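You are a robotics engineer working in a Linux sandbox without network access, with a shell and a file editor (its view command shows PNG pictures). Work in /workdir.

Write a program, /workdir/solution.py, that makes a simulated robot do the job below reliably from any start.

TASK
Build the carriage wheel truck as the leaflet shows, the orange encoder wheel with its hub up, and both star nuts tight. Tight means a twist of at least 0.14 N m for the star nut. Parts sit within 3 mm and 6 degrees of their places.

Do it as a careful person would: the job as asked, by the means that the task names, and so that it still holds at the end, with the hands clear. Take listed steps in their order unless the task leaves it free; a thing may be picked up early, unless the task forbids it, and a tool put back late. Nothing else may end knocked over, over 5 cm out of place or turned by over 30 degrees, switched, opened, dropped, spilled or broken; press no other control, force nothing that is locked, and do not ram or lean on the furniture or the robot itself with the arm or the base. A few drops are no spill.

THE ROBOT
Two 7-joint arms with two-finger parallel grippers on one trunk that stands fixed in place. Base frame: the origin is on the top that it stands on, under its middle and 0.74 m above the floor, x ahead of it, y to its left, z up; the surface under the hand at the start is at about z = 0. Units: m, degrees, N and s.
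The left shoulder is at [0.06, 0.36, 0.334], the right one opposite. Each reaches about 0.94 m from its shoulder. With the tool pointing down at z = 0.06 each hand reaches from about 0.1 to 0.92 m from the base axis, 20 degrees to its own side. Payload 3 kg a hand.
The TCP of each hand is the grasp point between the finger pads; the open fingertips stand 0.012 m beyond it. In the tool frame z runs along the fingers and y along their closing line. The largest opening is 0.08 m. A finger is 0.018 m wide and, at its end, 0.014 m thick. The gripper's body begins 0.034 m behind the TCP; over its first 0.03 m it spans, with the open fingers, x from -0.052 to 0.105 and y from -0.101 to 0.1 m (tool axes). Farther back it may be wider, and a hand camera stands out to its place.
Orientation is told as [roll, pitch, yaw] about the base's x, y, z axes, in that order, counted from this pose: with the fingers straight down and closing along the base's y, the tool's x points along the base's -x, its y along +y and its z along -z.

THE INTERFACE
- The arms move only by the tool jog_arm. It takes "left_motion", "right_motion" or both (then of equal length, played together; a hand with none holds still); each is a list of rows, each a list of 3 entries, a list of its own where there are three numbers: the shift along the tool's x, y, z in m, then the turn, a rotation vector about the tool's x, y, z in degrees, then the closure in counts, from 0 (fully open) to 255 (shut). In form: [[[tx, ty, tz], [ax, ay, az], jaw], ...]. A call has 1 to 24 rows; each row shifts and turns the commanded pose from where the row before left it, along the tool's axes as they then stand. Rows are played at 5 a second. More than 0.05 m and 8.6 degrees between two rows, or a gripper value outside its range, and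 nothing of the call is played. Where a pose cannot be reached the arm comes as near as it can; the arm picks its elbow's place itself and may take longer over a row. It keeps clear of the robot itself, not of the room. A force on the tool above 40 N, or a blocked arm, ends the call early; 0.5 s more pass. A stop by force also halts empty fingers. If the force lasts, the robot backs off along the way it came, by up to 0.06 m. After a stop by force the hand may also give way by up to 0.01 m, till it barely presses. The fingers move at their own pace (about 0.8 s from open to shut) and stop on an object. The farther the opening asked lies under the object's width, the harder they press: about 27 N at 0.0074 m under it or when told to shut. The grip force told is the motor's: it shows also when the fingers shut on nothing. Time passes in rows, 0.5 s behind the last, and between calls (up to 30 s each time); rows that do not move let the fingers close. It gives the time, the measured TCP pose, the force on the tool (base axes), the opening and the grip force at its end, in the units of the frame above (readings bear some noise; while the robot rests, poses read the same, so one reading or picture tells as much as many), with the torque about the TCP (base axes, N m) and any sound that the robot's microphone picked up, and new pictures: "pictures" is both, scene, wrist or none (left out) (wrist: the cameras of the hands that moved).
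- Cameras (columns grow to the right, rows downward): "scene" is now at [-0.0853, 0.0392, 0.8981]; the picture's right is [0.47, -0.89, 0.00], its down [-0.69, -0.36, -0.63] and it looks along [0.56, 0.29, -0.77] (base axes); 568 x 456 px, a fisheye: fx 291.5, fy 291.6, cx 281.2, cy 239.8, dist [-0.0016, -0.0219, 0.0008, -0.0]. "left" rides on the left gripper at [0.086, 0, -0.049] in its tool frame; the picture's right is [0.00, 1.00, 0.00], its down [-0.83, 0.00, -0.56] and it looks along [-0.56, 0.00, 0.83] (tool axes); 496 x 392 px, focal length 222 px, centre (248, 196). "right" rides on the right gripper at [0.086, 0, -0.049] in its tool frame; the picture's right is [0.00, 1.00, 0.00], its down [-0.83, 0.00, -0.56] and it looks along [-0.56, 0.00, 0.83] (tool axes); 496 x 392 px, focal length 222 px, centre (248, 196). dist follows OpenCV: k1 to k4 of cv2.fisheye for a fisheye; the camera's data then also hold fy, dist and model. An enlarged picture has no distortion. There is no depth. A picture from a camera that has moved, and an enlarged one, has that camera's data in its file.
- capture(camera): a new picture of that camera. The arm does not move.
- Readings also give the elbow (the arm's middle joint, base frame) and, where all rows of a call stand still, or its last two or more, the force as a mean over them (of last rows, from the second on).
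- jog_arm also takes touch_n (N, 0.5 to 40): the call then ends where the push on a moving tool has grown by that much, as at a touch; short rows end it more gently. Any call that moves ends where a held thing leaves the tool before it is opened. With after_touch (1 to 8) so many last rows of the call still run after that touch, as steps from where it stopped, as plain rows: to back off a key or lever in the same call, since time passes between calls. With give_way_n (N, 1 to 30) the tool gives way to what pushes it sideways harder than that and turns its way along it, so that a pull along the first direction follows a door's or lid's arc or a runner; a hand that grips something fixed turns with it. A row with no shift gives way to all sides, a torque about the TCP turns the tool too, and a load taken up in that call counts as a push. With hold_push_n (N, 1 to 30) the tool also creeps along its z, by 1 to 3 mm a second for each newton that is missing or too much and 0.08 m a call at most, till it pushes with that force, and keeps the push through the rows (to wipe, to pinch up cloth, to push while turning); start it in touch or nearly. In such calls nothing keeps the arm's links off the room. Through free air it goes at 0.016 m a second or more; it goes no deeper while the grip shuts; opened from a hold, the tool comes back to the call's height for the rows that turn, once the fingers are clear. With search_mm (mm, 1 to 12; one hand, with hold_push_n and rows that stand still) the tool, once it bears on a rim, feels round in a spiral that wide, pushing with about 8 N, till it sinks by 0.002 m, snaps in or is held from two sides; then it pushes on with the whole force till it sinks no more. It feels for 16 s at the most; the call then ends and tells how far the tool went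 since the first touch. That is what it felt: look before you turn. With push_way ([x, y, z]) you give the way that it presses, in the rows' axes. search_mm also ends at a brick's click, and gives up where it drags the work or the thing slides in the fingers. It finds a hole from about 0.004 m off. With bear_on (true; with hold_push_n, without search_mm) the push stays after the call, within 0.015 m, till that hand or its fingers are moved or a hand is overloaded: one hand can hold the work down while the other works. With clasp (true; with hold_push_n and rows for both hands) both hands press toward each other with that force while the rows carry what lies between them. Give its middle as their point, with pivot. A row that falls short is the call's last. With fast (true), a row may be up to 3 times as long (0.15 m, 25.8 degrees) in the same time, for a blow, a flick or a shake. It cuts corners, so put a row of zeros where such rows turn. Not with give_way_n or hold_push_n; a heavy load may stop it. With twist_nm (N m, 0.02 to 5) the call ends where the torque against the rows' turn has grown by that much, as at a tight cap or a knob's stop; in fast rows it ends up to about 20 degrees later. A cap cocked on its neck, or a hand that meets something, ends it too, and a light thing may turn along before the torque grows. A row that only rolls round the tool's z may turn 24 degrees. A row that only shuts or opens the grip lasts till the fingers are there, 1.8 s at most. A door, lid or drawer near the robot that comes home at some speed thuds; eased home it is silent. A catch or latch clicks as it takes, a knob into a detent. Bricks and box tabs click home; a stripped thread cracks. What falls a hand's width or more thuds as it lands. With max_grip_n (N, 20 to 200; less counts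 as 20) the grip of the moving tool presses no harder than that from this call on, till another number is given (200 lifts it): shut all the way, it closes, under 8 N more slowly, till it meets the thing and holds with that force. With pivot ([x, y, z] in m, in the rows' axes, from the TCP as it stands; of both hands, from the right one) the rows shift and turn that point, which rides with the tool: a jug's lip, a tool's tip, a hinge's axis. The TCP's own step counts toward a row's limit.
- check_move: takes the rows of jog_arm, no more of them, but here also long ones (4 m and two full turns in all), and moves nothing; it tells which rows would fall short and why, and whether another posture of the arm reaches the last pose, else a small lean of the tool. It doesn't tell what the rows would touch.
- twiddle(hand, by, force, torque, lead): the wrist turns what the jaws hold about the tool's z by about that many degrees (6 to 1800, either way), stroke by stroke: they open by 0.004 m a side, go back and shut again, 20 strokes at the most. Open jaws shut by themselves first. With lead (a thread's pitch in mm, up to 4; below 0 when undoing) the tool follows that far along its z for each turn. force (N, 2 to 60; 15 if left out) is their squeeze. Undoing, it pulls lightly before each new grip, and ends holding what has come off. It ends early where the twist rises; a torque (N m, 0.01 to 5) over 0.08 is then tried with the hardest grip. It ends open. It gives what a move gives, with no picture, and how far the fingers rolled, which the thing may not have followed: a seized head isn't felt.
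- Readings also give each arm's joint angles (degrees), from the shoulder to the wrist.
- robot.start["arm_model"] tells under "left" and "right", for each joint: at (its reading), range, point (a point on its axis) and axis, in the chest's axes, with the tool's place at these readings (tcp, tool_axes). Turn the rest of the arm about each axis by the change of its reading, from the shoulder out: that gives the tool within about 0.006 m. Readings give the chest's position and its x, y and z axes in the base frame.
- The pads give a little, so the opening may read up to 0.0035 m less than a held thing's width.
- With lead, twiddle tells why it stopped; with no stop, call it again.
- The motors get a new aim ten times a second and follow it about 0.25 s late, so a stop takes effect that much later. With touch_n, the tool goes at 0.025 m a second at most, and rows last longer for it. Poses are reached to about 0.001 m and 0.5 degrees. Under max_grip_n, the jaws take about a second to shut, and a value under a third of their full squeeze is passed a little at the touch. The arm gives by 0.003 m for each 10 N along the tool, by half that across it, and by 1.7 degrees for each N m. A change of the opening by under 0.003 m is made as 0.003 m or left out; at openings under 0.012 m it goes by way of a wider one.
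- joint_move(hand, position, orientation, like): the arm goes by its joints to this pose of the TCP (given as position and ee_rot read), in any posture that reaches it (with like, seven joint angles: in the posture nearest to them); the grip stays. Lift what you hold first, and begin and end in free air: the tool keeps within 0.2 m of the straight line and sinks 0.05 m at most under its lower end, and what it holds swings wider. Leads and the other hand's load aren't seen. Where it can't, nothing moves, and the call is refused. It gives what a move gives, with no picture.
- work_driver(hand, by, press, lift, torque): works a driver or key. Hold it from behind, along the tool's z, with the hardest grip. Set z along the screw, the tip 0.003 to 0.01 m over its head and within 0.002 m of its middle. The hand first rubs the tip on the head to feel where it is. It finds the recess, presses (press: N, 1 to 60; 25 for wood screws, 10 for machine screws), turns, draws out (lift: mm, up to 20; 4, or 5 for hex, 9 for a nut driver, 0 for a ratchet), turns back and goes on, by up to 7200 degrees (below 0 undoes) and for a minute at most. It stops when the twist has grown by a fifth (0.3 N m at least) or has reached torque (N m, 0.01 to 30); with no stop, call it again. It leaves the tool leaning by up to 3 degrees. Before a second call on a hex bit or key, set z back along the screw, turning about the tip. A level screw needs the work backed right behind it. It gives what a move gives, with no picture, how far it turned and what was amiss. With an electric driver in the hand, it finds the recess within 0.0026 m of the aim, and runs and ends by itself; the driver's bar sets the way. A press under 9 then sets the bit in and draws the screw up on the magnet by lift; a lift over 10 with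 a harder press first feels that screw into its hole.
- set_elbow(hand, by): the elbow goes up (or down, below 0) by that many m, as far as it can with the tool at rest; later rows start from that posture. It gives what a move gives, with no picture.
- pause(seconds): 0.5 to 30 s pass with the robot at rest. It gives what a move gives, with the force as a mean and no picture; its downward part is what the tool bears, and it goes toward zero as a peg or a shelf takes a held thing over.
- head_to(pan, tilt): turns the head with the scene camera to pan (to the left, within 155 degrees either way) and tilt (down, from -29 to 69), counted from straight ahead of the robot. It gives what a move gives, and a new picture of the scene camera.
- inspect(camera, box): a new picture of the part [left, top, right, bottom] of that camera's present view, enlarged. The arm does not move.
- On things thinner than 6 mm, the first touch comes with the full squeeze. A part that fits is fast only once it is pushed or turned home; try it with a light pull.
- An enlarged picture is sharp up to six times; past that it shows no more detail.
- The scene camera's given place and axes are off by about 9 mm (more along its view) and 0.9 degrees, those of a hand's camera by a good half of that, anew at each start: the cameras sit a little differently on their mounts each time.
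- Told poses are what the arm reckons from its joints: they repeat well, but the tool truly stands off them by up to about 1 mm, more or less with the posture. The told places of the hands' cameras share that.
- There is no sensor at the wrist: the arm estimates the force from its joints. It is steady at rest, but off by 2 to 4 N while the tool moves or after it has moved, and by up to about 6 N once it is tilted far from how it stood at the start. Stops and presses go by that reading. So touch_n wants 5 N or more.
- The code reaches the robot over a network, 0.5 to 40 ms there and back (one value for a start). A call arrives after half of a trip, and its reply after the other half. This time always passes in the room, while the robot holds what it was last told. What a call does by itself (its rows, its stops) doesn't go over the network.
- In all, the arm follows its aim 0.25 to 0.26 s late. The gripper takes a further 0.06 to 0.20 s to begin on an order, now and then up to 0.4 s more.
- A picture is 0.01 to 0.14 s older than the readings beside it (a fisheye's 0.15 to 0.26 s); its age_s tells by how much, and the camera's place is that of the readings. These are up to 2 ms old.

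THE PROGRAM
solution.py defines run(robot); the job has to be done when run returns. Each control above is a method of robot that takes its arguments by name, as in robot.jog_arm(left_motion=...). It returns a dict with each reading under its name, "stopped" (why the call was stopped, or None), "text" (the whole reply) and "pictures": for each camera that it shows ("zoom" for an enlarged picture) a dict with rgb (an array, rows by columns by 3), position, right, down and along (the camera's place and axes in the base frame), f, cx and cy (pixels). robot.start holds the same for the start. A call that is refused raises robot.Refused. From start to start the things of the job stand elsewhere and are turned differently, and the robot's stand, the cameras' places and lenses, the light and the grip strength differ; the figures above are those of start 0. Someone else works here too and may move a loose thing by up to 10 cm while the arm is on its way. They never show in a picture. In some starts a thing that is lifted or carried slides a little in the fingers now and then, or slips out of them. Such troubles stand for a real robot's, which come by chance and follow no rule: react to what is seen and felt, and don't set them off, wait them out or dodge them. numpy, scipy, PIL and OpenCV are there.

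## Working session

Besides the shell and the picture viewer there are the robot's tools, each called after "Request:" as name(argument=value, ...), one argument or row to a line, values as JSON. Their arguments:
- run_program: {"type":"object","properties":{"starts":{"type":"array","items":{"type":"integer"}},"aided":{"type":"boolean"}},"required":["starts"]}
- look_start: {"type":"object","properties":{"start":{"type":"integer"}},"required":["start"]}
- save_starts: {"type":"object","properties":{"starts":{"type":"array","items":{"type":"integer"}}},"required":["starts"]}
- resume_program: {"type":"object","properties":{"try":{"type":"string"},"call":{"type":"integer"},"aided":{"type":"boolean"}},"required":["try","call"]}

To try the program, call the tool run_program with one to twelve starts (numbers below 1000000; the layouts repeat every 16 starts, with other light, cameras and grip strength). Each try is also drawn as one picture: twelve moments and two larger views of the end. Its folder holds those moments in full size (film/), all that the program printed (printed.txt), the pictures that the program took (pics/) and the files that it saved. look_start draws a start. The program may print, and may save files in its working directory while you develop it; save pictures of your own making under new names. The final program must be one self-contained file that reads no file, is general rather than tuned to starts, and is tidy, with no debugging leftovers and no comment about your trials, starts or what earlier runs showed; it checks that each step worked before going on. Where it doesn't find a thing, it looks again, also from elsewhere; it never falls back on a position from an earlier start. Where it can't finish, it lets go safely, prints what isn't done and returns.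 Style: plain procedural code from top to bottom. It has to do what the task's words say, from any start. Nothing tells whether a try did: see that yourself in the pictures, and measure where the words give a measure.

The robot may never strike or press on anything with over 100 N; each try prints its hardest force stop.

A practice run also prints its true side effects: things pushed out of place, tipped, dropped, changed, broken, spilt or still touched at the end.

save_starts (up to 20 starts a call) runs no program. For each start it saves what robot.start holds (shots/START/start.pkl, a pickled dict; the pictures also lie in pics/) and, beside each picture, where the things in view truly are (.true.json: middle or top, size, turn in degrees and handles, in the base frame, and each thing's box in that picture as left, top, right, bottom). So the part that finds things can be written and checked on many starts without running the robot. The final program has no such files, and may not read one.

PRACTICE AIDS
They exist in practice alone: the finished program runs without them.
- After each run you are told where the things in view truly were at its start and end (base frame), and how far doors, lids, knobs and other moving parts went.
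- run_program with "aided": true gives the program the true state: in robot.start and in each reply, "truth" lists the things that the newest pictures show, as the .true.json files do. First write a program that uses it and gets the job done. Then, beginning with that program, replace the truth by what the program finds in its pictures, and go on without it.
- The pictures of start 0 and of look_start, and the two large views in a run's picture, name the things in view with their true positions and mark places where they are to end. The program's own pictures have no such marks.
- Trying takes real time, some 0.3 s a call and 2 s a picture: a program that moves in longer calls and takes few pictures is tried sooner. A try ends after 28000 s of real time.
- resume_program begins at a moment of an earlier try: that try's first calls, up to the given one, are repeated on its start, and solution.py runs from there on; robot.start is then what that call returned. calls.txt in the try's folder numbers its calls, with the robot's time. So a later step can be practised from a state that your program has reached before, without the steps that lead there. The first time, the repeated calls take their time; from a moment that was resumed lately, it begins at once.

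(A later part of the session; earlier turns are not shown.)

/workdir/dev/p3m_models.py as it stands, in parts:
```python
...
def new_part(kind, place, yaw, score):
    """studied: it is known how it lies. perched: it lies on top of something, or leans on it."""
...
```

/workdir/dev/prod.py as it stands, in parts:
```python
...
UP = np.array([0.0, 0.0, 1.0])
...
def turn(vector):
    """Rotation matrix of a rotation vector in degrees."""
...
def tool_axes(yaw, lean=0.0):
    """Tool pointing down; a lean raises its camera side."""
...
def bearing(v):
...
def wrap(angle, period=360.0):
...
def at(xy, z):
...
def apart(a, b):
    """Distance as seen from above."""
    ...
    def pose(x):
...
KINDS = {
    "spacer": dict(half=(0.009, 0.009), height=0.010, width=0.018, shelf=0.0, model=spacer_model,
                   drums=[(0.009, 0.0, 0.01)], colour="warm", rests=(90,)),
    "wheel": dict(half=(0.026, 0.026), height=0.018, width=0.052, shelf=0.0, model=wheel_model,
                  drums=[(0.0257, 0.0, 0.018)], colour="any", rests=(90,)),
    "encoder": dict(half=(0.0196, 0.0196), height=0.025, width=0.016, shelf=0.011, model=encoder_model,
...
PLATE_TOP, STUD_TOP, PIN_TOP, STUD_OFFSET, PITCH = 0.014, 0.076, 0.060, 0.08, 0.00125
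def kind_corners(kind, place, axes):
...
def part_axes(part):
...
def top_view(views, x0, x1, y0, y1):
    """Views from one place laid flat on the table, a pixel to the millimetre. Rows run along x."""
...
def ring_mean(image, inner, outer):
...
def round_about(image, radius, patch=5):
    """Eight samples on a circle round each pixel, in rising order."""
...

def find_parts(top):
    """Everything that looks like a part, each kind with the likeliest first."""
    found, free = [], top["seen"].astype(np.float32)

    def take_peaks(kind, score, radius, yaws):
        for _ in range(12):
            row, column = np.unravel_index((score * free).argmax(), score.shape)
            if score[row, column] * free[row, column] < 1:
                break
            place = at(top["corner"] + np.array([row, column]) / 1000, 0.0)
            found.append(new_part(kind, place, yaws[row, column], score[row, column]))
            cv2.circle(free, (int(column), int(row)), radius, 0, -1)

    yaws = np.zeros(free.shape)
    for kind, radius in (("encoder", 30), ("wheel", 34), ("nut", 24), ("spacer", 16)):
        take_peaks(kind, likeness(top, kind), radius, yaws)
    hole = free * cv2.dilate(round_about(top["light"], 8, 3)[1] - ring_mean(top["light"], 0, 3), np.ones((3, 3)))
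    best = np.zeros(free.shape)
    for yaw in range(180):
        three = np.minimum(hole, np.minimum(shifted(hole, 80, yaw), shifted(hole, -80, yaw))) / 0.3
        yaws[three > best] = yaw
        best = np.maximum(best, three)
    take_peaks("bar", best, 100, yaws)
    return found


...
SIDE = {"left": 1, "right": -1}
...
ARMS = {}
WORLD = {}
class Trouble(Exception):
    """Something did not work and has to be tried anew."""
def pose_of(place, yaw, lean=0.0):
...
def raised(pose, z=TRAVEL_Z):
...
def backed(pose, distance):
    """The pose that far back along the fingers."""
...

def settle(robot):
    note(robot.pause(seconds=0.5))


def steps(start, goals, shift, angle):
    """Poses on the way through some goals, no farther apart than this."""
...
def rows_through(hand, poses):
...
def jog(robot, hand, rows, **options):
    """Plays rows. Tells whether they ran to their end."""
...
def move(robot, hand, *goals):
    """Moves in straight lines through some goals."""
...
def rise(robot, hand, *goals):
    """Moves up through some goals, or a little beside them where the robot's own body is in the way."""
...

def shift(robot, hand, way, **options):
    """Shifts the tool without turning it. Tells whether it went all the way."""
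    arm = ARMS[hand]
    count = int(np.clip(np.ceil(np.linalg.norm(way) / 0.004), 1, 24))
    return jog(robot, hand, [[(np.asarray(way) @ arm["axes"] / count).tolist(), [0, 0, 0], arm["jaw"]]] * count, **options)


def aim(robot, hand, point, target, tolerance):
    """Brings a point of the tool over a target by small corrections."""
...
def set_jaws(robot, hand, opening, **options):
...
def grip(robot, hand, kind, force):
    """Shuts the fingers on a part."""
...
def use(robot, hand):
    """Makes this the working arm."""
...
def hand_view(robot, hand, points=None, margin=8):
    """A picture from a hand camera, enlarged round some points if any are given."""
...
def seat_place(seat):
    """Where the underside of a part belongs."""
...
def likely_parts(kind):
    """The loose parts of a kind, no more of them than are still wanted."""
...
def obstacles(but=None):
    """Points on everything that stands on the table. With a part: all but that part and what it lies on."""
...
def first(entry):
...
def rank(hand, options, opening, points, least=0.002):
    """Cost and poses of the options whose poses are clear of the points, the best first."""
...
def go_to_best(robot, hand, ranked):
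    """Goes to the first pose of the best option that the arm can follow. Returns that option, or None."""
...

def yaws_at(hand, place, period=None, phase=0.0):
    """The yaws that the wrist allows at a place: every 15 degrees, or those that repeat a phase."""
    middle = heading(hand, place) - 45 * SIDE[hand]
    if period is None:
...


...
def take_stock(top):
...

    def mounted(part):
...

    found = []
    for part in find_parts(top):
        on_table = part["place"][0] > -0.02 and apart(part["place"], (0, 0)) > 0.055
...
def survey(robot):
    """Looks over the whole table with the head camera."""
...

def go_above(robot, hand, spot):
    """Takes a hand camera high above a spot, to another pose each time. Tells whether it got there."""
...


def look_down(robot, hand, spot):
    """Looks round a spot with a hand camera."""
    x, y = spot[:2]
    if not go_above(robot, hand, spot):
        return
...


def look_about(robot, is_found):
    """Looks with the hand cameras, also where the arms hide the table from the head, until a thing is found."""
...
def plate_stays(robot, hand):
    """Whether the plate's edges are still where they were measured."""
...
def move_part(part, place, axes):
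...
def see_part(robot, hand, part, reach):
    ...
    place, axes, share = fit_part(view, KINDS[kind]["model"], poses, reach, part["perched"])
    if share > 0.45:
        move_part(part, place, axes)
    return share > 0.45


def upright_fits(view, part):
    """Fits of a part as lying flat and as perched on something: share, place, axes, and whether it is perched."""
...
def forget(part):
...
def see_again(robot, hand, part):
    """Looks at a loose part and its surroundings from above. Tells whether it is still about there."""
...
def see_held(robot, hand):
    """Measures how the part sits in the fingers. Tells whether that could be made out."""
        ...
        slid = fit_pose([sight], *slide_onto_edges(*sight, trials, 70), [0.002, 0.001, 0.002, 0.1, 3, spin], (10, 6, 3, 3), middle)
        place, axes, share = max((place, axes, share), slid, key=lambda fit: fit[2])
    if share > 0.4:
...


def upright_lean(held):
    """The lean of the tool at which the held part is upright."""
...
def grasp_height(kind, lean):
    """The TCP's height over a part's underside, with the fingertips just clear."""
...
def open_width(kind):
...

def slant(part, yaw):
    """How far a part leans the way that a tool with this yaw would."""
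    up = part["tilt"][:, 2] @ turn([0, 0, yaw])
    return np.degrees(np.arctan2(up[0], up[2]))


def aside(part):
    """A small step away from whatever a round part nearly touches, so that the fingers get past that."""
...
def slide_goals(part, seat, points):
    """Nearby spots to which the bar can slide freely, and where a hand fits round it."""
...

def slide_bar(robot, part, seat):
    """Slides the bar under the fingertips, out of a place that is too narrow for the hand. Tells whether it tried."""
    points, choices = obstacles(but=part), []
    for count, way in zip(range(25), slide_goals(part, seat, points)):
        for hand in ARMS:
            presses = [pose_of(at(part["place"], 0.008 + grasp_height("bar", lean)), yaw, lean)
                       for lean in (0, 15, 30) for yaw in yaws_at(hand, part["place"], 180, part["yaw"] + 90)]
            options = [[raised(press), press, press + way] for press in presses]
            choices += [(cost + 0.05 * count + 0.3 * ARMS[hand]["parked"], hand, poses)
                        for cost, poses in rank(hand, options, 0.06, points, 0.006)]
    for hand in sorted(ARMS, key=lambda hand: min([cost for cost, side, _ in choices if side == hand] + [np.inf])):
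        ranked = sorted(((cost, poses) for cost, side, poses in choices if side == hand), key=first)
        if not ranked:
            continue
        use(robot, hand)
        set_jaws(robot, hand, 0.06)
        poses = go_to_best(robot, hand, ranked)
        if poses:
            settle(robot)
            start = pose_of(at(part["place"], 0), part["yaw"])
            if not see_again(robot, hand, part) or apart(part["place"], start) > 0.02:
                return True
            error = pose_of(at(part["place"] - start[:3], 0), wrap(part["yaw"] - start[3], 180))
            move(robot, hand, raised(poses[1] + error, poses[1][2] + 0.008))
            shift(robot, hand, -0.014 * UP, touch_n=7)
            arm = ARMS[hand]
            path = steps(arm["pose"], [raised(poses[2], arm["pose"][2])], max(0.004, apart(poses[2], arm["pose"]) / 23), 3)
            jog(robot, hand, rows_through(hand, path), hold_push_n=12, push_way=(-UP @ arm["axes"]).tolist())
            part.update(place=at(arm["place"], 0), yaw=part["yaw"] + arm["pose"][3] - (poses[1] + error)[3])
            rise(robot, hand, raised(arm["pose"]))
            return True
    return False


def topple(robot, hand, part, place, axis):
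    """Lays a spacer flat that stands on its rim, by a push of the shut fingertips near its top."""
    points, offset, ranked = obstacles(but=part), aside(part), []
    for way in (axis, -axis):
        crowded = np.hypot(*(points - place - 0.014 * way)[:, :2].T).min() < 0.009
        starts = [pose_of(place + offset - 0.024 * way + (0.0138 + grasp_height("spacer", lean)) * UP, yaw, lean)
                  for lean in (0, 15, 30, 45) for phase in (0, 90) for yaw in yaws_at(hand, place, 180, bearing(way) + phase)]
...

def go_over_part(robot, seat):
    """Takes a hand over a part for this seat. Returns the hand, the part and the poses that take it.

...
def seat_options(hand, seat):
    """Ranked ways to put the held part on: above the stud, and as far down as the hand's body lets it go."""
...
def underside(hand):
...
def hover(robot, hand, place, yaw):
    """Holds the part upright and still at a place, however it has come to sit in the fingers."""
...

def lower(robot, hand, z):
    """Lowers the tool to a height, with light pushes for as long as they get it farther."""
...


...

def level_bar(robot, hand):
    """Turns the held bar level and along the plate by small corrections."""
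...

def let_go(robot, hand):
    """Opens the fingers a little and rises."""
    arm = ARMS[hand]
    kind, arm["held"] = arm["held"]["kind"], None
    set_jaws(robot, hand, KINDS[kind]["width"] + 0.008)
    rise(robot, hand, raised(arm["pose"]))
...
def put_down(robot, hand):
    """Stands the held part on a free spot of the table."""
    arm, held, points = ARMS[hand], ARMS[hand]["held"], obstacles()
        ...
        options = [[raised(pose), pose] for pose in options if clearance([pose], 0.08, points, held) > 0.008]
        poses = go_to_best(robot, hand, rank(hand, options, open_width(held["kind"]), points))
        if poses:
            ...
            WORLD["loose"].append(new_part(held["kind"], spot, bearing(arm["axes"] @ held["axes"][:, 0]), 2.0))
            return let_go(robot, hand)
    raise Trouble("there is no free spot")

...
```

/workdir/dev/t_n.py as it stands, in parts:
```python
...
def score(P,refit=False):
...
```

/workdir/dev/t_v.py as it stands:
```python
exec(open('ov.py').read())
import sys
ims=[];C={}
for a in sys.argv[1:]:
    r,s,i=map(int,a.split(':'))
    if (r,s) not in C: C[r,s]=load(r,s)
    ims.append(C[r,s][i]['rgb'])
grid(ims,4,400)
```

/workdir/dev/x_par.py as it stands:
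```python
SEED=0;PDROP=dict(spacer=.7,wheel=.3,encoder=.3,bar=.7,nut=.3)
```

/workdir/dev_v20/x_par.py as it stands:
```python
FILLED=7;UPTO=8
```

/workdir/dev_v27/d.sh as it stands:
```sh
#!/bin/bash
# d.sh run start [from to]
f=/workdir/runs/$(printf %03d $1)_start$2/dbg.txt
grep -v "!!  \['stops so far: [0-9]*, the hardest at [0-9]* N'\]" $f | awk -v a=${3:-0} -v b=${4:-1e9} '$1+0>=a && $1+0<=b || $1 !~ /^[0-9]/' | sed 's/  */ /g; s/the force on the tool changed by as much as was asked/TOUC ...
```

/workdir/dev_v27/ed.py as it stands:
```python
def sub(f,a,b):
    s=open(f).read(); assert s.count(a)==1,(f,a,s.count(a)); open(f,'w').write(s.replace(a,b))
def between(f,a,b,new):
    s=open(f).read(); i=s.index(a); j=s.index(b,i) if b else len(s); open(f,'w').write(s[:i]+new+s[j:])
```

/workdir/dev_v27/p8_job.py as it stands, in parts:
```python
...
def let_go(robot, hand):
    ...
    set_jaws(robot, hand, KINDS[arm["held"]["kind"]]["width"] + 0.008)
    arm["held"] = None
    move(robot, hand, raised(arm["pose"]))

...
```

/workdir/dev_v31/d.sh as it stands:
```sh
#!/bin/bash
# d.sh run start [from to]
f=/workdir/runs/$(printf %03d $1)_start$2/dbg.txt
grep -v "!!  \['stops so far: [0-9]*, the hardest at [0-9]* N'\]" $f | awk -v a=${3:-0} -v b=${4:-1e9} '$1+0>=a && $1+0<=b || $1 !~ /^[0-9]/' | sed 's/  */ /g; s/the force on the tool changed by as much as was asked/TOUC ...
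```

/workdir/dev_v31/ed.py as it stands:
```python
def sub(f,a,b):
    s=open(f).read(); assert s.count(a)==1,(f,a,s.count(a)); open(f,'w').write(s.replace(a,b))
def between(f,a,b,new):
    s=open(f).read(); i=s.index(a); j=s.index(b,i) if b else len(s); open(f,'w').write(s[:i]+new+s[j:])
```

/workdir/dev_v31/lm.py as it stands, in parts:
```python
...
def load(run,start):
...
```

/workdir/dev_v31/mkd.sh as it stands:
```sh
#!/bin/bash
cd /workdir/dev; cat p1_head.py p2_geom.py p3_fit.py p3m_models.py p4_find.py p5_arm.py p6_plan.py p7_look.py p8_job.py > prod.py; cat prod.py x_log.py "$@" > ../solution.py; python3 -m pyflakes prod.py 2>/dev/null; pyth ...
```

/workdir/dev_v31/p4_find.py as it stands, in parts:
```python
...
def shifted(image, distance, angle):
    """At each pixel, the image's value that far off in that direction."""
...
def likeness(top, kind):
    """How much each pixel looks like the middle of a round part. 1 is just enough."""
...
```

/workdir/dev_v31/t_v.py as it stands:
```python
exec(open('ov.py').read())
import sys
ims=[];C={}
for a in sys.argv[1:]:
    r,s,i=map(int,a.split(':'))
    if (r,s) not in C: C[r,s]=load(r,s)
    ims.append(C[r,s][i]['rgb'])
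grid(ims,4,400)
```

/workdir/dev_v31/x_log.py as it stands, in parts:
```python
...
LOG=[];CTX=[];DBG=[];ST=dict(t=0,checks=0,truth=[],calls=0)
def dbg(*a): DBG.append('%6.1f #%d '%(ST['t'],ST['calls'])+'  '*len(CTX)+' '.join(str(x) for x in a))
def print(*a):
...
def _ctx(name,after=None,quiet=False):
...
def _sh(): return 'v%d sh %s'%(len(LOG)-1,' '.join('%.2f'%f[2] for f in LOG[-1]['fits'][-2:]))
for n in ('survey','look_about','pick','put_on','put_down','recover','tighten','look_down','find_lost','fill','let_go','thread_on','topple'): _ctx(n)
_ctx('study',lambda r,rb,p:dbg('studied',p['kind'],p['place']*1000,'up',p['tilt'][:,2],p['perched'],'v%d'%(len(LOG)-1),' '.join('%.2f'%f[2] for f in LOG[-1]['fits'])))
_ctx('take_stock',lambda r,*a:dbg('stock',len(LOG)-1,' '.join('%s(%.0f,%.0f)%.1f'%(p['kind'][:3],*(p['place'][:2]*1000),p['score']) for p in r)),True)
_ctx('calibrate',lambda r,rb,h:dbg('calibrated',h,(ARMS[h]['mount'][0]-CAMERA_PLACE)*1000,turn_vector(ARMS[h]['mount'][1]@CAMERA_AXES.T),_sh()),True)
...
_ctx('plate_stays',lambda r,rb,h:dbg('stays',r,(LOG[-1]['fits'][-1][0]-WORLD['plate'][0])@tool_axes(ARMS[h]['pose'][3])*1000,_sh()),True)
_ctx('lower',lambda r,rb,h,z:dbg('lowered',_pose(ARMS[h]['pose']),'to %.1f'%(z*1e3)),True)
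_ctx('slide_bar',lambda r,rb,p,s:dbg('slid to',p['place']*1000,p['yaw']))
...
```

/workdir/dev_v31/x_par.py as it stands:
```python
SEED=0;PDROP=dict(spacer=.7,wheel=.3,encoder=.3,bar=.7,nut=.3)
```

```bash
cd /workdir/dev; export OMP_NUM_THREADS=1; cat > /tmp/e.py <<'E'
from ed import *
# looking
between('p7_look.py','def go_above','    settle(robot)\n    shun','''def go_above(robot, hand, spot, stands):
    """Takes a hand camera above a spot, at one of some heights and leans, to another pose each time.

    Tells whether it got there.
    """
    options = [[pose_of(at(spot, z), yaw, lean)] for z, lean in stands for yaw in yaws_at(hand, spot)]
    if not go_to_best(robot, hand, rank(hand, options, 0.08, obstacles())):
        return False
''')
sub('p7_look.py','    if not go_above(robot, hand, spot):','    if not go_above(robot, hand, spot, [(0.22, 15), (0.22, 30), (0.3, 15), (0.3, 30)]):')
sub('p7_look.py','''    if share > 0.45:
        move_part(part, place, axes)
    return share > 0.45''','''    seen = share > (0.7 if kind == "bar" else 0.45)
    if seen:
        move_part(part, place, axes)
    return seen''')
sub('p7_look.py','''        place, axes, share = max((place, axes, share), slid, key=lambda fit: fit[2])''',
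'''        if slid[2] > max(share + 0.15, 0.7 * held["share"]):
            place, axes, share = slid''')
sub('p7_look.py','for part in find_parts(top):','for part in find_parts(top, "wheel" in WORLD["dropped"]):')
sub('p4_find.py','''def find_parts(top):
    """Everything that looks like a part, each kind with the likeliest first."""''','''def find_parts(top, fallen_wheel):
    """Everything that looks like a part, each kind with the likeliest first.

    fallen_wheel: a wheel may stand on its rim, so that any small light patch counts as a doubtful one.
    """''')
sub('p4_find.py','''    take_peaks("bar", best, 100, yaws)
''','''    take_peaks("bar", best, 20, yaws)
''') if 0 else None
sub('p4_find.py','''    hole = free * cv2.dilate''','''    if fallen_wheel:
        patch = ring_mean(top["light"], 0, 9) - round_about(top["light"], 37)[7]
        take_peaks("wheel", 1 + 0.4 * np.tanh(patch - 0.1), 34, yaws)
    hole = free * cv2.dilate''')
# arm
sub('p5_arm.py','''def shift(robot, hand, way, **options):''','''def shift(robot, hand, way, step=0.004, **options):''')
sub('p5_arm.py','np.linalg.norm(way) / 0.004), 1, 24))','np.linalg.norm(way) / step), 1, 24))')
sub('p6_plan.py','''def yaws_at(''','''def send_best_hand(robot, rankings, opening):
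    """Takes the hand with the best option to its first pose. Returns that hand and option, or twice None."""
    for hand in sorted((hand for hand in rankings if rankings[hand]),
                       key=lambda hand: min(map(first, rankings[hand])) + 0.3 * ARMS[hand]["parked"]):
        use(robot, hand)
        set_jaws(robot, hand, opening)
        poses = go_to_best(robot, hand, sorted(rankings[hand], key=first))
        if poses:
            return hand, poses
    return None, None


def yaws_at(''')
# job
sub('p8_job.py','''def slant(part, yaw):
    """How far a part leans the way that a tool with this yaw would."""
    up = part["tilt"][:, 2] @ turn([0, 0, yaw])
    return np.degrees(np.arctan2(up[0], up[2]))''','''def slant(axis, yaw):
    """How far a part's axis leans the way that a tool with this yaw would."""
    return np.degrees(np.arctan2(axis @ turn([0, 0, yaw])[:, 0], axis[2]))''')
s=open('p8_job.py').read().replace('slant(part, ','slant(part["tilt"][:, 2], ');open('p8_job.py','w').write(s)
between('p8_job.py','def slide_bar','def go_over_part','''def slide_bar(robot, part, seat):
    """Slides the bar under the fingertips, out of a place that is too narrow for the hand. Tells whether it tried."""
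    points, rankings = obstacles(but=part), {hand: [] for hand in ARMS}
    for count, way in zip(range(25), slide_goals(part, seat, points)):
        for hand in ARMS:
            presses = [pose_of(at(part["place"], 0.008 + grasp_height("bar", lean)), yaw, lean)
                       for lean in (0, 15, 30) for yaw in yaws_at(hand, part["place"], 180, part["yaw"] + 90)]
            options = [[raised(press), press, press + way] for press in presses]
            rankings[hand] += [(cost + 0.05 * count, poses) for cost, poses in rank(hand, options, 0.06, points, 0.006)]
    hand, poses = send_best_hand(robot, rankings, 0.06)
    if not hand:
        return False
    settle(robot)
    arm, start = ARMS[hand], pose_of(at(part["place"], 0), part["yaw"])
    if see_again(robot, hand, part) and apart(part["place"], start) < 0.02:
        error = pose_of(at(part["place"] - start[:3], 0), wrap(part["yaw"] - start[3], 180))
        move(robot, hand, raised(poses[1] + error, poses[1][2] + 0.008))
        shift(robot, hand, -0.014 * UP, touch_n=7)
        path = steps(arm["pose"], [raised(poses[2], arm["pose"][2])], max(0.004, apart(poses[2], arm["pose"]) / 23), 3)
        jog(robot, hand, rows_through(hand, path), hold_push_n=12, push_way=(-UP @ arm["axes"]).tolist())
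        part.update(place=at(arm["place"], 0), yaw=part["yaw"] + arm["pose"][3] - (poses[1] + error)[3])
        rise(robot, hand, raised(arm["pose"]))
    return True


def topple(robot, part, axis):
    """Lays a part flat that stands on its rim, by a push of the shut fingertips near its top."""
    place, shape, offset, points = part["place"], KINDS[part["kind"]], aside(part), obstacles(but=part)
    radius, half, rankings = shape["half"][0], shape["height"] / 2, {hand: [] for hand in ARMS}
    for way in (-axis, axis):
        crowded = np.hypot(*(points - place - (half + radius) * way)[:, :2].T).min() < radius
        extra = 10 * crowded + 5 * (part["kind"] == "nut" and way @ axis > 0)
        behind = place + offset - (half + 0.019) * way + (1.4 * radius + 0.0012) * UP
        for hand in ARMS:
            starts = [pose_of(behind + grasp_height("spacer", lean) * UP, yaw, lean) for lean in (0, 15, 30, 45)
                      for phase in (0, 90) for yaw in yaws_at(hand, place, 180, bearing(way) + phase)]
            options = [[raised(start), start, start + pose_of((half + 0.023) * way, 0)] for start in starts]
            rankings[hand] += [(cost + extra, poses) for cost, poses in rank(hand, options, 0.0, points, 0.001)]
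    hand, poses = send_best_hand(robot, rankings, 0.0)
    if hand:
        move(robot, hand, raised(poses[1], poses[1][2] + 0.012))
        for goal in poses[1:]:
            shift(robot, hand, goal[:3] - ARMS[hand]["place"], touch_n=9)
        rise(robot, hand, raised(poses[2]))
        forget(part)
        look_down(robot, hand, place)


def turn_over(robot, part, height, axis):
    """Takes a part that lies face down by its rim, swings it upwards, and stands it on a free spot to fall over."""
    place, radius, points = part["place"], KINDS[part["kind"]]["half"][0], obstacles(but=part)

    def swing(pose):
        """How far from upright the best swing from a grasp leaves the part, and the lean at which it ends."""
        return min((abs(wrap(slant(axis, pose[3]) + end - pose[4])), end) for end in (-27, 50))

    rankings = {}
    for hand in ARMS:
        yaws = yaws_at(hand, place, 180 if axis[2] > -0.9 else None, bearing(axis))
        grasps = [pose_of(place + max(height, grasp_height("spacer", lean)) * UP, yaw, lean)
                  for lean in (-27, -15, 0, 15, 30, 45, 50) for yaw in yaws]
        options = [[raised(backed(grasp, 0.04)), backed(grasp, 0.04), grasp] for grasp in grasps]
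        rankings[hand] = [(cost + swing(poses[2])[0] / 3, poses)
                          for cost, poses in rank(hand, options, 2 * radius + 0.012, points)]
    hand, poses = send_best_hand(robot, rankings, 2 * radius + 0.012)
    if hand:
        move(robot, hand, poses[1])
        if not shift(robot, hand, poses[2][:3] - ARMS[hand]["place"], touch_n=9):
            raise Trouble(f"the fingers did not get round the {part['kind']}")
        grip(robot, hand, part["kind"], 200)
        forget(part)
        axes = tool_axes(0, swing(poses[2])[1]).T
        ARMS[hand]["held"] = dict(kind=part["kind"], place=axes @ UP * -(radius + 0.003), axes=axes)
        rise(robot, hand, raised(poses[2]))
        look_down(robot, hand, put_down(robot, hand))


def study(robot, part):
    """Finds how a part lies that may have fallen. One that is overturned is set upright, and a false one forgotten."""
    hand = min(ARMS, key=lambda hand: 0.2 * ARMS[hand]["parked"] - SIDE[hand] * part["place"][1])
    use(robot, hand)
    part["studied"] = True
    if not go_above(robot, hand, part["place"], [(0.15, 0), (0.15, 15), (0.22, 30), (0.3, 30)]):
        return
    view = hand_view(robot, hand, kind_corners(part["kind"], part["place"], part_axes(part)), 20)
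    share, place, axes, perched = max(upright_fits(view, part), key=first)
    rival, middle, axis = max(overturned_fits(view, part), key=first, default=(0, None, None))
    if max(share, rival) < 0.4:
        forget(part)
    elif rival > share:
        part["place"] = at(middle, part["place"][2])
        if axis[2] > -0.3:
            topple(robot, part, axis)
        else:
            turn_over(robot, part, middle[2] - part["place"][2], axis)
    elif share > 0.55:
        move_part(part, place, axes)
        part["perched"] = perched


def find_kind(robot, kind):
    """The loose parts of a kind, which are looked for if none is known, and studied if one has been dropped."""
    def known():
        for _ in range(10):
            doubtful = [part for part in likely_parts(kind) if kind in WORLD["dropped"] and not part["studied"]]
            if doubtful:
                study(robot, doubtful[0])
        return likely_parts(kind)

    if not known():
        survey(robot)
    look_about(robot, known)
    return known()


''')
between('p8_job.py','def lower(','def level_bar','''def lower(robot, hand, z, step=0.004):
    """Lowers the tool to a height, with light pushes for as long as they get it farther."""
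    arm, before = ARMS[hand], np.inf
    while z + 0.001 < arm["place"][2] < before - 0.0007:
        before = arm["place"][2]
        shift(robot, hand, (z - before) * UP, step, touch_n=10)


def goes_on(robot, hand, tip, bottom):
    """Lowers the held part from just over a stud's tip: a nut onto the thread, others on down to a height.

    Tells whether it has gone on. One that meets the tip stops short or tips in the fingers.
    """
    arm, held = ARMS[hand], ARMS[hand]["held"]
    lean, start, is_nut = upright_lean(held), arm["place"][2], held["kind"] == "nut"
    lower(robot, hand, start - 0.010, 0.002)
    settle(robot)
    if not see_held(robot, hand) or underside(hand)[2] > tip[2] - 0.004:
        return False
    if abs(upright_lean(held) - lean) > (3 if is_nut else 9):
        return False
    if not is_nut:
        lower(robot, hand, bottom)
    return is_nut or arm["place"][2] < start - 0.016


def thread_on(robot, hand, seat, wary):
    """Brings the held part down over its stud. Where it meets the tip, it tries beside that spot.

    wary: first make sure that the plate has not been moved.
    """
    arm, held = ARMS[hand], ARMS[hand]["held"]
    poses = go_to_best(robot, hand, seat_options(hand, seat))
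    if not poses:
        raise Trouble("the stud is out of reach with this grip")
    tip = seat_place(dict(seat, z=PIN_TOP if seat["kind"] == "encoder" else STUD_TOP))
    for offset in ((0, 0), (-1, 0), (1, 0), (-0.5, 1), (0.5, -1), (0.5, 1), (-0.5, -1), (-2, 0), (2, 0)):
        hover(robot, hand, tip + 0.008 * UP, poses[0][3])
        if wary and not plate_stays(robot, hand):
            return False
        if seat["kind"] == "bar":
            level_bar(robot, hand)
        aim(robot, hand, held["place"], tip + turn([0, 0, poses[0][3]]) @ (0.0014 * at(offset, 2)), 0.0003)
        clear = arm["place"][2] + 0.005
        if goes_on(robot, hand, tip, poses[1][2]):
            return True
        shift(robot, hand, (clear - arm["place"][2]) * UP)
    return False


''')
sub('p8_job.py','''    kind, arm["held"] = arm["held"]["kind"], None
    set_jaws(robot, hand, KINDS[kind]["width"] + 0.008)''','''    arm["held"] = None
    set_jaws(robot, hand, arm["opening"] + 0.0095)''')
sub('p8_job.py','''    """Stands the held part on a free spot of the table."""''','''    """Stands the held part on a free spot of the table. Returns that spot."""''')
sub('p8_job.py','rank(hand, options, open_width(held["kind"]), points))','rank(hand, options, arm["opening"] + 0.012, points))')
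sub('p8_job.py','''            return let_go(robot, hand)
''','''            let_go(robot, hand)
            return spot
''')
sub('x_log.py',"'thread_on','topple')","'thread_on','topple','turn_over')")
sub('x_log.py',"_ctx('take_stock'","""_of=overturned_fits
def overturned_fits(v,p):
    r=list(_of(v,p));dbg('fits',p['kind'],p['place']*1000,'v%d'%v['id'],' '.join('%.2f'%f[2] for f in LOG[-1]['fits']),[((f[1]*1000).round(),f[2].round(2)) for f in r]);return r
_ctx('take_stock'""")
E
PYTHONPATH=. python3 /tmp/e.py; ./mkd.sh; cat > t_w.py <<'E'
import sys,json,glob
exec(open('prod.py').read());from lm import *
from PIL import Image
def show(top): print(' '.join('%s(%.0f,%.0f)%.2f'%(p['kind'][:3],*(p['place'][:2]*1000),p['score']) for p in find_parts(top,True) if p['kind']=='wheel'))
L=load(31,51)
show(top_view([L[77],L[78]],-0.04,0.56,-0.28,0.32))
for i in range(94,106,2): show(top_view([L[i],L[i+1]],-0.06,0.68,-0.58,0.58))
def hv(f):
    j=json.load(open(f[:-4]+'.json'));return dict(rgb=np.array(Image.open(f).convert('RGB')),f=j['f'],cx=j['cx'],cy=j['cy'],place=np.array(j['position']),axes=np.array([j['right'],j['down'],j['along']]).T)
for d in sorted(glob.glob('/workdir/runs/031_start*')):
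    fs=sorted(glob.glob(d+'/pics/*.png'))
    for k,f in enumerate(fs):
        if f.endswith('scene.png') and k>3 and (k<6 or '51' in d[-2:]):
            print(f[-28:],end=' ');show(top_view([hv(g) for g in fs[k+1:k+7]],-0.06,0.68,-0.58,0.58))
E
cat ../runs/031_start51/pics/010_zoom.json | head -c 400; python3 t_w.py
```

```text
1780 prod.py
{"position": [-0.0953, -0.0001, 0.8784], "right": [-0.0013, -1.0, 0.0], "down": [-0.9132, 0.0011, -0.4075], "along": [0.4075, -0.0005, -0.9132], "f": 965.4, "cx": -159.8, "cy": 51.5, "age_s": 0.192}whe(233,65)1.24 whe(284,-7)1.06 whe(210,104)1.06 whe(258,89)1.05 whe(539,-60)1.00
whe(633,281)1.04
whe(434,-580)1.02 whe(434,-518)1.02
whe(235,107)3.05 whe(557,62)1.08 whe(59,-271)1.04 whe(291,16)1.01 whe(544,23)1.00
whe(240,70)3.40 whe(141,200)1.11 whe(177,136)1.06 whe(302,-49)1.02
whe(207,49)2.62 whe(569,3)1.05 whe(418,312)1.06 whe(429,279)1.04 whe(404,343)1.02
whe(562,-71)1.11 whe(567,74)1.07 whe(267,23)1.08 whe(493,-511)1.01
_start51/pics/1034_scene.png whe(216,85)3.26 whe(580,3)1.22 whe(537,-72)1.16 whe(619,1)1.12 whe(275,-4)1.08 whe(-11,-275)1.06 whe(668,335)1.03 whe(41,-265)1.02 whe(154,145)1.01 whe(546,147)1.00
_start51/pics/1091_scene.png whe(216,85)3.25 whe(537,-72)1.18 whe(580,3)1.15 whe(619,1)1.14 whe(275,-4)1.08 whe(-11,-275)1.06 whe(668,335)1.03 whe(41,-265)1.02 whe(154,145)1.01 whe(546,147)1.01
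_start51/pics/1147_scene.png whe(216,85)3.27 whe(580,3)1.19 whe(537,-72)1.18 whe(619,1)1.15 whe(275,-4)1.08 whe(-11,-275)1.06 whe(668,335)1.03 whe(41,-265)1.02 whe(154,145)1.01 whe(546,147)1.00
1_start51/pics/519_scene.png whe(216,85)3.23 whe(537,-72)1.18 whe(580,3)1.15 whe(619,1)1.14 whe(275,-4)1.08 whe(-11,-275)1.06 whe(668,335)1.03 whe(41,-265)1.01 whe(154,145)1.01 whe(546,147)1.01
1_start51/pics/576_scene.png whe(216,85)3.22 whe(580,3)1.18 whe(537,-72)1.17 whe(619,1)1.14 whe(275,-4)1.08 whe(-11,-275)1.05 whe(668,335)1.03 whe(41,-265)1.01 whe(154,145)1.01 whe(546,147)1.01
1_start51/pics/632_scene.png whe(216,85)3.23 whe(580,3)1.19 whe(537,-72)1.17 whe(619,1)1.15 whe(275,-4)1.08 whe(-11,-275)1.05 whe(668,335)1.03 whe(41,-265)1.01 whe(154,145)1.01 whe(546,147)1.01
1_start51/pics/677_scene.png whe(216,85)3.24 whe(580,3)1.18 whe(537,-72)1.17 whe(619,1)1.13 whe(275,-4)1.08 whe(-11,-275)1.06 whe(668,335)1.03 whe(153,146)1.02 whe(41,-265)1.02 whe(546,147)1.01
1_start51/pics/799_scene.png whe(216,85)3.21 whe(537,-72)1.17 whe(580,3)1.17 whe(619,1)1.13 whe(275,-4)1.08 whe(-11,-275)1.05 whe(668,335)1.03 whe(41,-265)1.01 whe(153,146)1.01 whe(546,147)1.01
1_start51/pics/856_scene.png whe(216,85)3.23 whe(580,3)1.19 whe(537,-72)1.18 whe(619,1)1.13 whe(275,-4)1.08 whe(-11,-275)1.05 whe(668,335)1.03 whe(154,145)1.01 whe(41,-265)1.01 whe(546,147)1.01
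1_start51/pics/911_scene.png whe(216,85)3.23 whe(580,3)1.24 whe(537,-72)1.18 whe(619,1)1.13 whe(275,-4)1.08 whe(-11,-275)1.05 whe(668,335)1.04 whe(154,145)1.02 whe(546,147)1.01 whe(41,-265)1.01
```

```bash
cd /workdir/dev; export OMP_NUM_THREADS=1; cat > /tmp/e.py <<'E'
from ed import *
between('p4_find.py','    found, free = [], top["seen"]','def find_plates','''    found, light = [], top["light"]

    def take_peaks(kind, score, radius, free, yaws=None):
        for _ in range(12):
            row, column = np.unravel_index((score * free).argmax(), score.shape)
            if score[row, column] * free[row, column] < 1:
                break
            place = at(top["corner"] + np.array([row, column]) / 1000, 0.0)
            found.append(new_part(kind, place, 0.0 if yaws is None else yaws[row, column], score[row, column]))
            cv2.circle(free, (int(column), int(row)), radius, 0, -1)

    free = top["seen"].astype(np.float32)
    for kind, radius in (("encoder", 30), ("wheel", 34), ("nut", 24), ("spacer", 16)):
        take_peaks(kind, likeness(top, kind), radius, free)
    hole = free * cv2.dilate(round_about(light, 8, 3)[1] - ring_mean(light, 0, 3), np.ones((3, 3)))
    best, yaws = np.zeros(free.shape), np.zeros(free.shape)
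    for yaw in range(180):
        three = np.minimum(hole, np.minimum(shifted(hole, 80, yaw), shifted(hole, -80, yaw))) / 0.3
        yaws[three > best] = yaw
        best = np.maximum(best, three)
    take_peaks("bar", best, 100, free.copy(), yaws)
    if fallen_wheel:
        patch = ring_mean(light, 0, 9) - round_about(light, 42)[6] + np.minimum(0, round_about(top["red"], 25)[3])
        take_peaks("wheel", 1 + 0.4 * np.tanh(patch - 0.12), 34, free)
    return found


''')
E
PYTHONPATH=. python3 /tmp/e.py; ./mkd.sh; sed -i "s/and (k<6 or '51' in d\[-2:\])/and k<900/" t_w.py;  python3 t_w.py | awk '!s[substr($1,1,10)]++' | cut -c1-260; W=170 ./d.sh 31 58 700 722; grep -n "^ *\(39[6-9]\|40[0-2]\)" ../runs/031_start51/calls.txt | cut -c1-120
```

```text
1780 prod.py
whe(233,65)1.24 whe(262,83)1.09 whe(285,-8)1.04 whe(543,-64)1.02 whe(98,66)1.01
whe(633,281)1.03 whe(430,270)1.01
whe(224,-575)1.05 whe(424,-514)1.03 whe(433,-580)1.02 whe(247,-532)1.01
whe(235,107)3.05 whe(558,59)1.09 whe(284,9)1.08 whe(59,-271)1.03 whe(549,26)1.02 whe(209,85)1.02
whe(240,70)3.40 whe(141,196)1.12 whe(129,229)1.04 whe(551,53)1.01 whe(302,-48)1.01
whe(207,49)2.62 whe(569,3)1.05 whe(586,292)1.11 whe(572,107)1.10 whe(556,-69)1.08 whe(413,311)1.06 whe(625,-12)1.06 whe(571,247)1.06 whe(427,280)1.05 whe(401,343)1.02 whe(263,-91)1.01 whe(209,15)1.01 whe(441,244)1.00
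whe(562,-71)1.11 whe(567,74)1.07 whe(612,-59)1.15 whe(494,-496)1.09 whe(271,26)1.07 whe(494,-532)1.05 whe(126,-205)1.03 whe(372,124)1.02 whe(565,36)1.02 whe(638,34)1.02 whe(514,105)1.01 whe(536,-100)1.01 whe(506,19)1.00 whe(493,-61)1.00
_start51/pics/1034_scene.png whe(216,85)3.26 whe(580,3)1.22 whe(537,-72)1.16 whe(619,1)1.12 whe(666,332)1.14 whe(547,141)1.13 whe(616,122)1.10 whe(609,-76)1.09 whe(541,49)1.09 whe(557,315)1.07 whe(274,-3)1.07 whe(617,-42)1.06 whe(594,329)1.05 whe(15,-271)1.05 
1_start51/pics/519_scene.png whe(216,85)3.23 whe(537,-72)1.18 whe(580,3)1.15 whe(619,1)1.14 whe(666,332)1.14 whe(548,144)1.13 whe(539,111)1.10 whe(616,122)1.10 whe(609,-76)1.09 whe(541,49)1.09 whe(557,315)1.07 whe(274,-2)1.07 whe(617,-42)1.06 whe(594,329)1.05 
1_start56/pics/227_scene.png whe(353,-158)3.93 whe(315,62)3.44 whe(618,166)1.87 whe(581,-74)1.34 whe(649,-30)1.11 whe(647,-74)1.15 whe(620,125)1.11 whe(551,38)1.10 whe(551,116)1.10 whe(540,321)1.07 whe(77,106)1.05 whe(2,-251)1.05 whe(554,-53)1.05 whe(405,-507)
1_start57/pics/216_scene.png whe(331,-139)3.53 whe(627,-276)2.49 whe(632,-46)1.26 whe(627,-87)1.12 whe(639,-130)1.10 whe(603,-251)1.10 whe(554,-88)1.09 whe(505,100)1.09 whe(576,-165)1.08 whe(545,-55)1.08 whe(586,-221)1.06 whe(562,125)1.06 whe(18,-278)1.05 whe(
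_start58/pics/1019_scene.png whe(604,98)2.17 whe(567,24)1.88 whe(643,100)1.29 whe(252,101)1.16 whe(639,25)1.16 whe(396,84)1.16 whe(564,219)1.12 whe(633,231)1.11 whe(613,162)1.05 whe(644,61)1.05 whe(-5,-286)1.04 whe(573,252)1.04 whe(-8,444)1.04 whe(625,197)1.04
 701.1 #657 goto left [344.1 342.1 17.0 y-33.6 l0.0] of 70 checks 60 elbows [[3, 26, 64], [-10, -62, 45]]
 702.2 #659 stock 125 nut(344,348)2.2
 702.2 #660 part True nut [345.89 346.87 0.12] 27.3 v126 sh 0.77
 706.5 #664 part True nut [345.71 347.23 0.01] 27.3 v127 sh 0.78
 706.5 #664 aim [ 0.29 -0.13 0.39]
 711.0 #668 held True [-0.03 -0.02 16.55] lean 0.5 skew 61.13 w 0.0302 v128 sh 0.80
 712.8 #671 put_on left ('nut', 1)
 712.8 #671 thread_on left ('nut', 1)
 713.9 #673 !! ['heard: thud', 'row 3 (left hand): the held thing left the tool; the commanded pose is now the measured one'] [('[307.3 249.2 119.7 y-22.9 l0.4]', 0.0, [0
 715.0 #674 >>> Trouble: the nut has slipped out of the fingers.
 715.0 #674 recover
 717.3 #676 fill ('nut', 1)
 717.3 #676 find_lost ('nut', 1)
 717.3 #676 look_down left
 719.0 #678 goto left [307.3 249.1 220.0 y-54.2 l15.0] of 71 checks 63 elbows [[-12, 20, 55], [-10, -62, 45]]
 720.0 #681 stock 130 nut(350,267)2.4
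 720.0 #681 pick ('nut', 1)
 720.0 #681 look_about
 720.0 #681 study ('nut', '')
396:396 355.5 s check_move
397:397 357.0 s jog_arm
398:398 358.0 s pause
399:399 359.0 s pause
400:400 360.3 s jog_arm
401:401 360.4 s check_move
402:402 361.5 s jog_arm
```

```bash
cd /workdir/dev; sed -i 's/        for _ in range(12):\n            row/X/' p4_find.py; python3 - <<'E'
from ed import *
sub('p4_find.py','for _ in range(12):','for _ in range(30):')
E
cat > x_res.py <<'E'
_sv=survey
def survey(robot):
    if not ST.get('res'):
        ST['res']=1
        for s in WORLD['seats'][:FILLED]: s['filled']=s['done']=True
        WORLD['dropped']|=set(DROPPED)
    return _sv(robot)
_fl=fill
def fill(robot,seat):
    i=[k for k,s in enumerate(WORLD['seats']) if s is seat][0]
    if FILLED<=i<UPTO: _fl(robot,seat)
_run2=run
def run(robot):
    if not all(h in (robot.start.get('pictures') or {}) for h in SIDE):
        robot.start['pictures']={h:robot.capture(camera=h)['pictures'][h] for h in SIDE}
    _run2(robot)
E
echo 'FILLED=9;UPTO=10;DROPPED=["nut"]' > x_par.py; ./mkd.sh x_par.py x_res.py; grep -n "^67[3-6] " ../runs/031_start58/calls.txt
```

```text
1780 prod.py
673:673 713.9 s jog_arm
674:674 715.0 s pause
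675:675 716.0 s pause
676:676 717.3 s jog_arm
```

Request:
resume_program(
  try="031_start58",
  call=675,
)

```text
start 58: the program crashed; ended at 861 s after 120 calls; force stops 0; side effects: wt nut0 is still touched; picture: runs/032_start58/film.png
truly, at the start (base frame, m): truck plate middle [0.341, 0.097, 0.038], turned -7.0 degrees; grooved wheel middle [0.416, 0.275, 0.009], turned -35.0 degrees; grooved wheel middle [0.224, -0.278, 0.009], turned -158.0 degrees; encoder wheel middle [0.106, 0.077, 0.013], turned -75.0 degrees; keeper bar middle [0.423, -0.078, 0.005], turned 75.0 degrees; star nut middle [0.346, 0.347, 0.008], turned -166.0 degrees; star nut middle [0.532, -0.121, 0.008], turned -126.0 degrees; leaflet middle [0.66, 0.209, 0.133], turned -92.0 degrees
truly, at the end (base frame, m): truck plate middle [0.333, 0.097, 0.038], turned -7.0 degrees; grooved wheel middle [0.413, 0.087, 0.033], turned -58.0 degrees; grooved wheel middle [0.255, 0.108, 0.033], turned -135.0 degrees; encoder wheel middle [0.334, 0.097, 0.039], turned -175.0 degrees; keeper bar middle [0.334, 0.098, 0.057], turned 172.0 degrees; star nut middle [0.254, 0.108, 0.078], turned -127.0 degrees; star nut middle [0.412, 0.087, 0.071], turned 159.0 degrees; leaflet middle [0.66, 0.209, 0.133], turned -92.0 degrees
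real 115 cpu 38 pics 23 checks 18 calls 118 elbow 0.44
Traceback (most recent call last):
  File "solution.py", line 1876, in run
    _run2(robot)
    ~~~~~^^^^^^^
  File "solution.py", line 1854, in run
    try: _run(_R(robot))
         ~~~~^^^^^^^^^^^
  File "solution.py", line 1771, in run
    if not persist(robot, fill, seat):
           ~~~~~~~^^^^^^^^^^^^^^^^^^^
  File "solution.py", line 1758, in persist
    step(robot, *arguments)
    ~~~~^^^^^^^^^^^^^^^^^^^
  File "solution.py", line 1871, in fill
    if FILLED<=i<UPTO: _fl(robot,seat)
                       ~~~^^^^^^^^^^^^
  File "solution.py", line 1795, in g
    try: r=f(*a,**k)
           ~^^^^^^^^
  File "solution.py", line 1738, in fill
    put_on(robot, pick(robot, seat), seat)
    ~~~~~~^^^^^^^^^^^^^^^^^^^^^^^^^^^^^^^^
  File "solution.py", line 1795, in g
    try: r=f(*a,**k)
           ~^^^^^^^^
  File "solution.py", line 1546, in put_on
    if thread_on(robot, hand, seat, attempt == 0 or apart(before, seat_place(seat)) > 0.004):
       ~~~~~~~~~^^^^^^^^^^^^^^^^^^^^^^^^^^^^^^^^^^^^^^^^^^^^^^^^^^^^^^^^^^^^^^^^^^^^^^^^^^^^
  File "solution.py", line 1795, in g
    try: r=f(*a,**k)
           ~^^^^^^^^
  File "solution.py", line 1514, in thread_on
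    if goes_on(robot, hand, tip, poses[1][2]):
       ~~~~~~~^^^^^^^^^^^^^^^^^^^^^^^^^^^^^^^
  File "solution.py", line 1485, in goes_on
    lower(robot, hand, start - 0.010, 0.002)
    ~~~~~^^^^^^^^^^^^^^^^^^^^^^^^^^^^^^^^^^^
  File "solution.py", line 1797, in g
    if after: after(r,*a,**k)
              ~~~~~^^^^^^^^^^
TypeError: <lambda>() takes 4 positional arguments but 5 were given
```

```bash
cd /workdir/dev; sed -i "s/_ctx('lower',lambda r,rb,h,z:/_ctx('lower',lambda r,rb,h,z,*a:/" x_log.py; W=230 ./d.sh 32 58 | grep -v "^ *File\|^ *[~^]" | head -70; python3 t_v.py $(for i in 5 6 7 8 9 10 11 12 13 14 15 16; do echo 32:58:$i; done)
```

```text
 725.4 #6 survey
 726.4 #13 stock -1 nut(332,256)3.2
 726.4 #13 look_about
 738.3 #19 calibrated left [ 2.05 7.13 -3.44] [ 0.47 0.05 -0.41] v2 sh 
 741.2 #21 goto left [307.2 39.8 135.0 y-97.3 l0.0] of 46 checks 1 elbows [[2, 24, 63], [-10, -62, 45]]
 743.1 #25 goto left [319.1 43.7 135.0 y-97.4 l0.0] of 46 checks 2 elbows [[3, 24, 63], [-10, -62, 45]]
 744.1 #27 plate left [333.29 97.38 0.22] 172.60 v4 sh 0.60 0.60
 744.1 #27 fill ('nut', 1)
 744.1 #27 pick ('nut', 1)
 744.1 #27 study ('nut', '')
 746.5 #29 goto left [344.0 259.8 150.0 y-49.4 l0.0] of 79 checks 3 elbows [[-3, 24, 62], [-10, -62, 45]]
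 747.5 #31 fits nut [344.04 259.84 0. ] v5 0.43 0.67 0.69 0.66 0.59 0.43 0.79 [(array([347., 270., 15.]), array([ 0.85, -0.53, -0. ])), (array([351., 266., 6.]), array([ 0., -0., -1.]))]
 747.5 #31 turn_over ('nut', '')
 759.2 #34 goto left [351.3 266.2 16.8 y-107.8 l-27.0] of 115 checks 4 elbows [[9, 33, 66], [-10, -62, 45]]
 766.5 #40 put_down left
 769.5 #42 goto left [270.0 -30.0 19.0 y-76.7 l50.0] of 10 checks 6 elbows [[-1, 8, 50], [-10, -62, 45]]
 772.8 #44 !! ['row 7 (left hand): TOUCH'] [('[269.8 -30.9 17.9 y-76.5 l49.9]', 0.0302, [3.0, -0.3, 4.0])]
 772.8 #44 let_go left
 774.8 #47 look_down left
 776.8 #49 goto left [270.0 -30.0 220.0 y-91.7 l15.0] of 84 checks 8 elbows [[12, 31, 65], [-10, -62, 45]]
 777.8 #52 stock 7 nut(271,-25)2.2
 777.8 #52 studied nut [351.31 266.21 0. ] up [0. 0. 1.] False v7 
 777.8 #52 study ('nut', '')
 780.9 #54 goto left [271.0 -25.0 150.0 y-91.3 l0.0] of 84 checks 9 elbows [[8, 27, 65], [-10, -62, 45]]
 781.9 #56 fits nut [271. -25. 0.] v8 0.27 0.32 0.34 0.40 0.33 0.43 0.28 [(array([269., -25., 15.]), array([-0.36, 0.93, -0. ])), (array([268., -35., 6.]), array([-0., -0., -1.]))]
 781.9 #56 topple ('nut', '')
 802.8 #65 calibrated right [5.42 1.92 4.62] [ 0.35 -0.24 0.25] v11 sh 
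 809.2 #68 goto right [270.5 -28.6 37.6 y111.4 l0.0] of 18 checks 11 elbows [[-11, 56, 52], [32, -43, 52]]
 815.0 #73 look_down right
 816.4 #75 goto right [269.0 -24.9 220.0 y88.0 l15.0] of 84 checks 13 elbows [[-11, 56, 52], [27, -43, 58]]
 817.4 #78 stock 13 nut(278,-53)1.7 nut(-18,62)1.2
 817.4 #78 studied nut [269.04 -24.89 0. ] up [0. 0. 1.] False v13 
 817.4 #78 study ('nut', '')
 820.6 #80 goto right [278.0 -52.9 150.0 y84.6 l0.0] of 84 checks 14 elbows [[-11, 56, 52], [27, -48, 55]]
 821.6 #82 fits nut [278.04 -52.89 0. ] v14 0.83 0.91 0.91 0.57 0.45 0.38 0.41 [(array([275., -50., 15.]), array([-0., 1., -0.])), (array([275., -45., 6.]), array([-0., 0., -1.]))]
 821.6 #82 studied nut [274.88 -47.27 -0.17] up [0. 0. 1.] False v14 0.83 0.91 0.91 0.57 0.45 0.38 0.41
 821.6 #82 look_about
 832.9 #85 goto right [342.7 155.1 135.0 y82.6 l0.0] of 42 checks 15 elbows [[-11, 56, 52], [34, -29, 50]]
 834.0 #87 plate right [332.5 97.75 -0.36] 172.50 v15 sh 0.45 0.44
 835.9 #89 goto right [274.9 -47.3 16.8 y55.5 l0.0] of 92 checks 16 elbows [[-11, 56, 52], [27, -44, 57]]
 836.9 #91 stock 16 nut(274,-52)2.3 nut(378,48)1.4
 836.9 #92 part True nut [274.92 -47.64 -0.08] 0.0 v17 sh 0.89
 840.3 #96 part True nut [274.66 -47.65 -0.28] 0.1 v18 sh 0.84
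 842.2 #98 aim [-0.16 0.05 0.48]
 847.2 #102 held True [-0.26 -0.05 16.66] lean -0.3 skew -55.23 w 0.031 v19 sh 0.77
 849.0 #105 put_on right ('nut', 1)
 849.0 #105 thread_on right ('nut', 1)
 852.9 #107 goto right [253.5 108.1 81.3 y172.6 l-0.3] of 21 checks 18 elbows [[-11, 56, 52], [35, -33, 49]]
 853.9 #109 held True [-0.01 -0.08 16.54] lean -0.3 skew -55.22 w 0.031 v20 sh 0.82
 855.8 #112 held True [ 0.11 -0.07 16.47] lean -0.4 skew -55.15 w 0.031 v21 sh 0.84
 855.8 #113 stays True [-0.55 0.29 0.28] v22 sh 0.35
 859.4 #117 aim [-0.03 -0.09 0.69]
 861.2 #118 !! ['row 5 (right hand): TOUCH'] [('[253.2 107.8 86.4 y172.6 l-0.2]', 0.031, [-1.0, 0.5, 0.1])]
Traceback (most recent call last):
TypeError: <lambda>() takes 4 positional arguments but 5 were given
```

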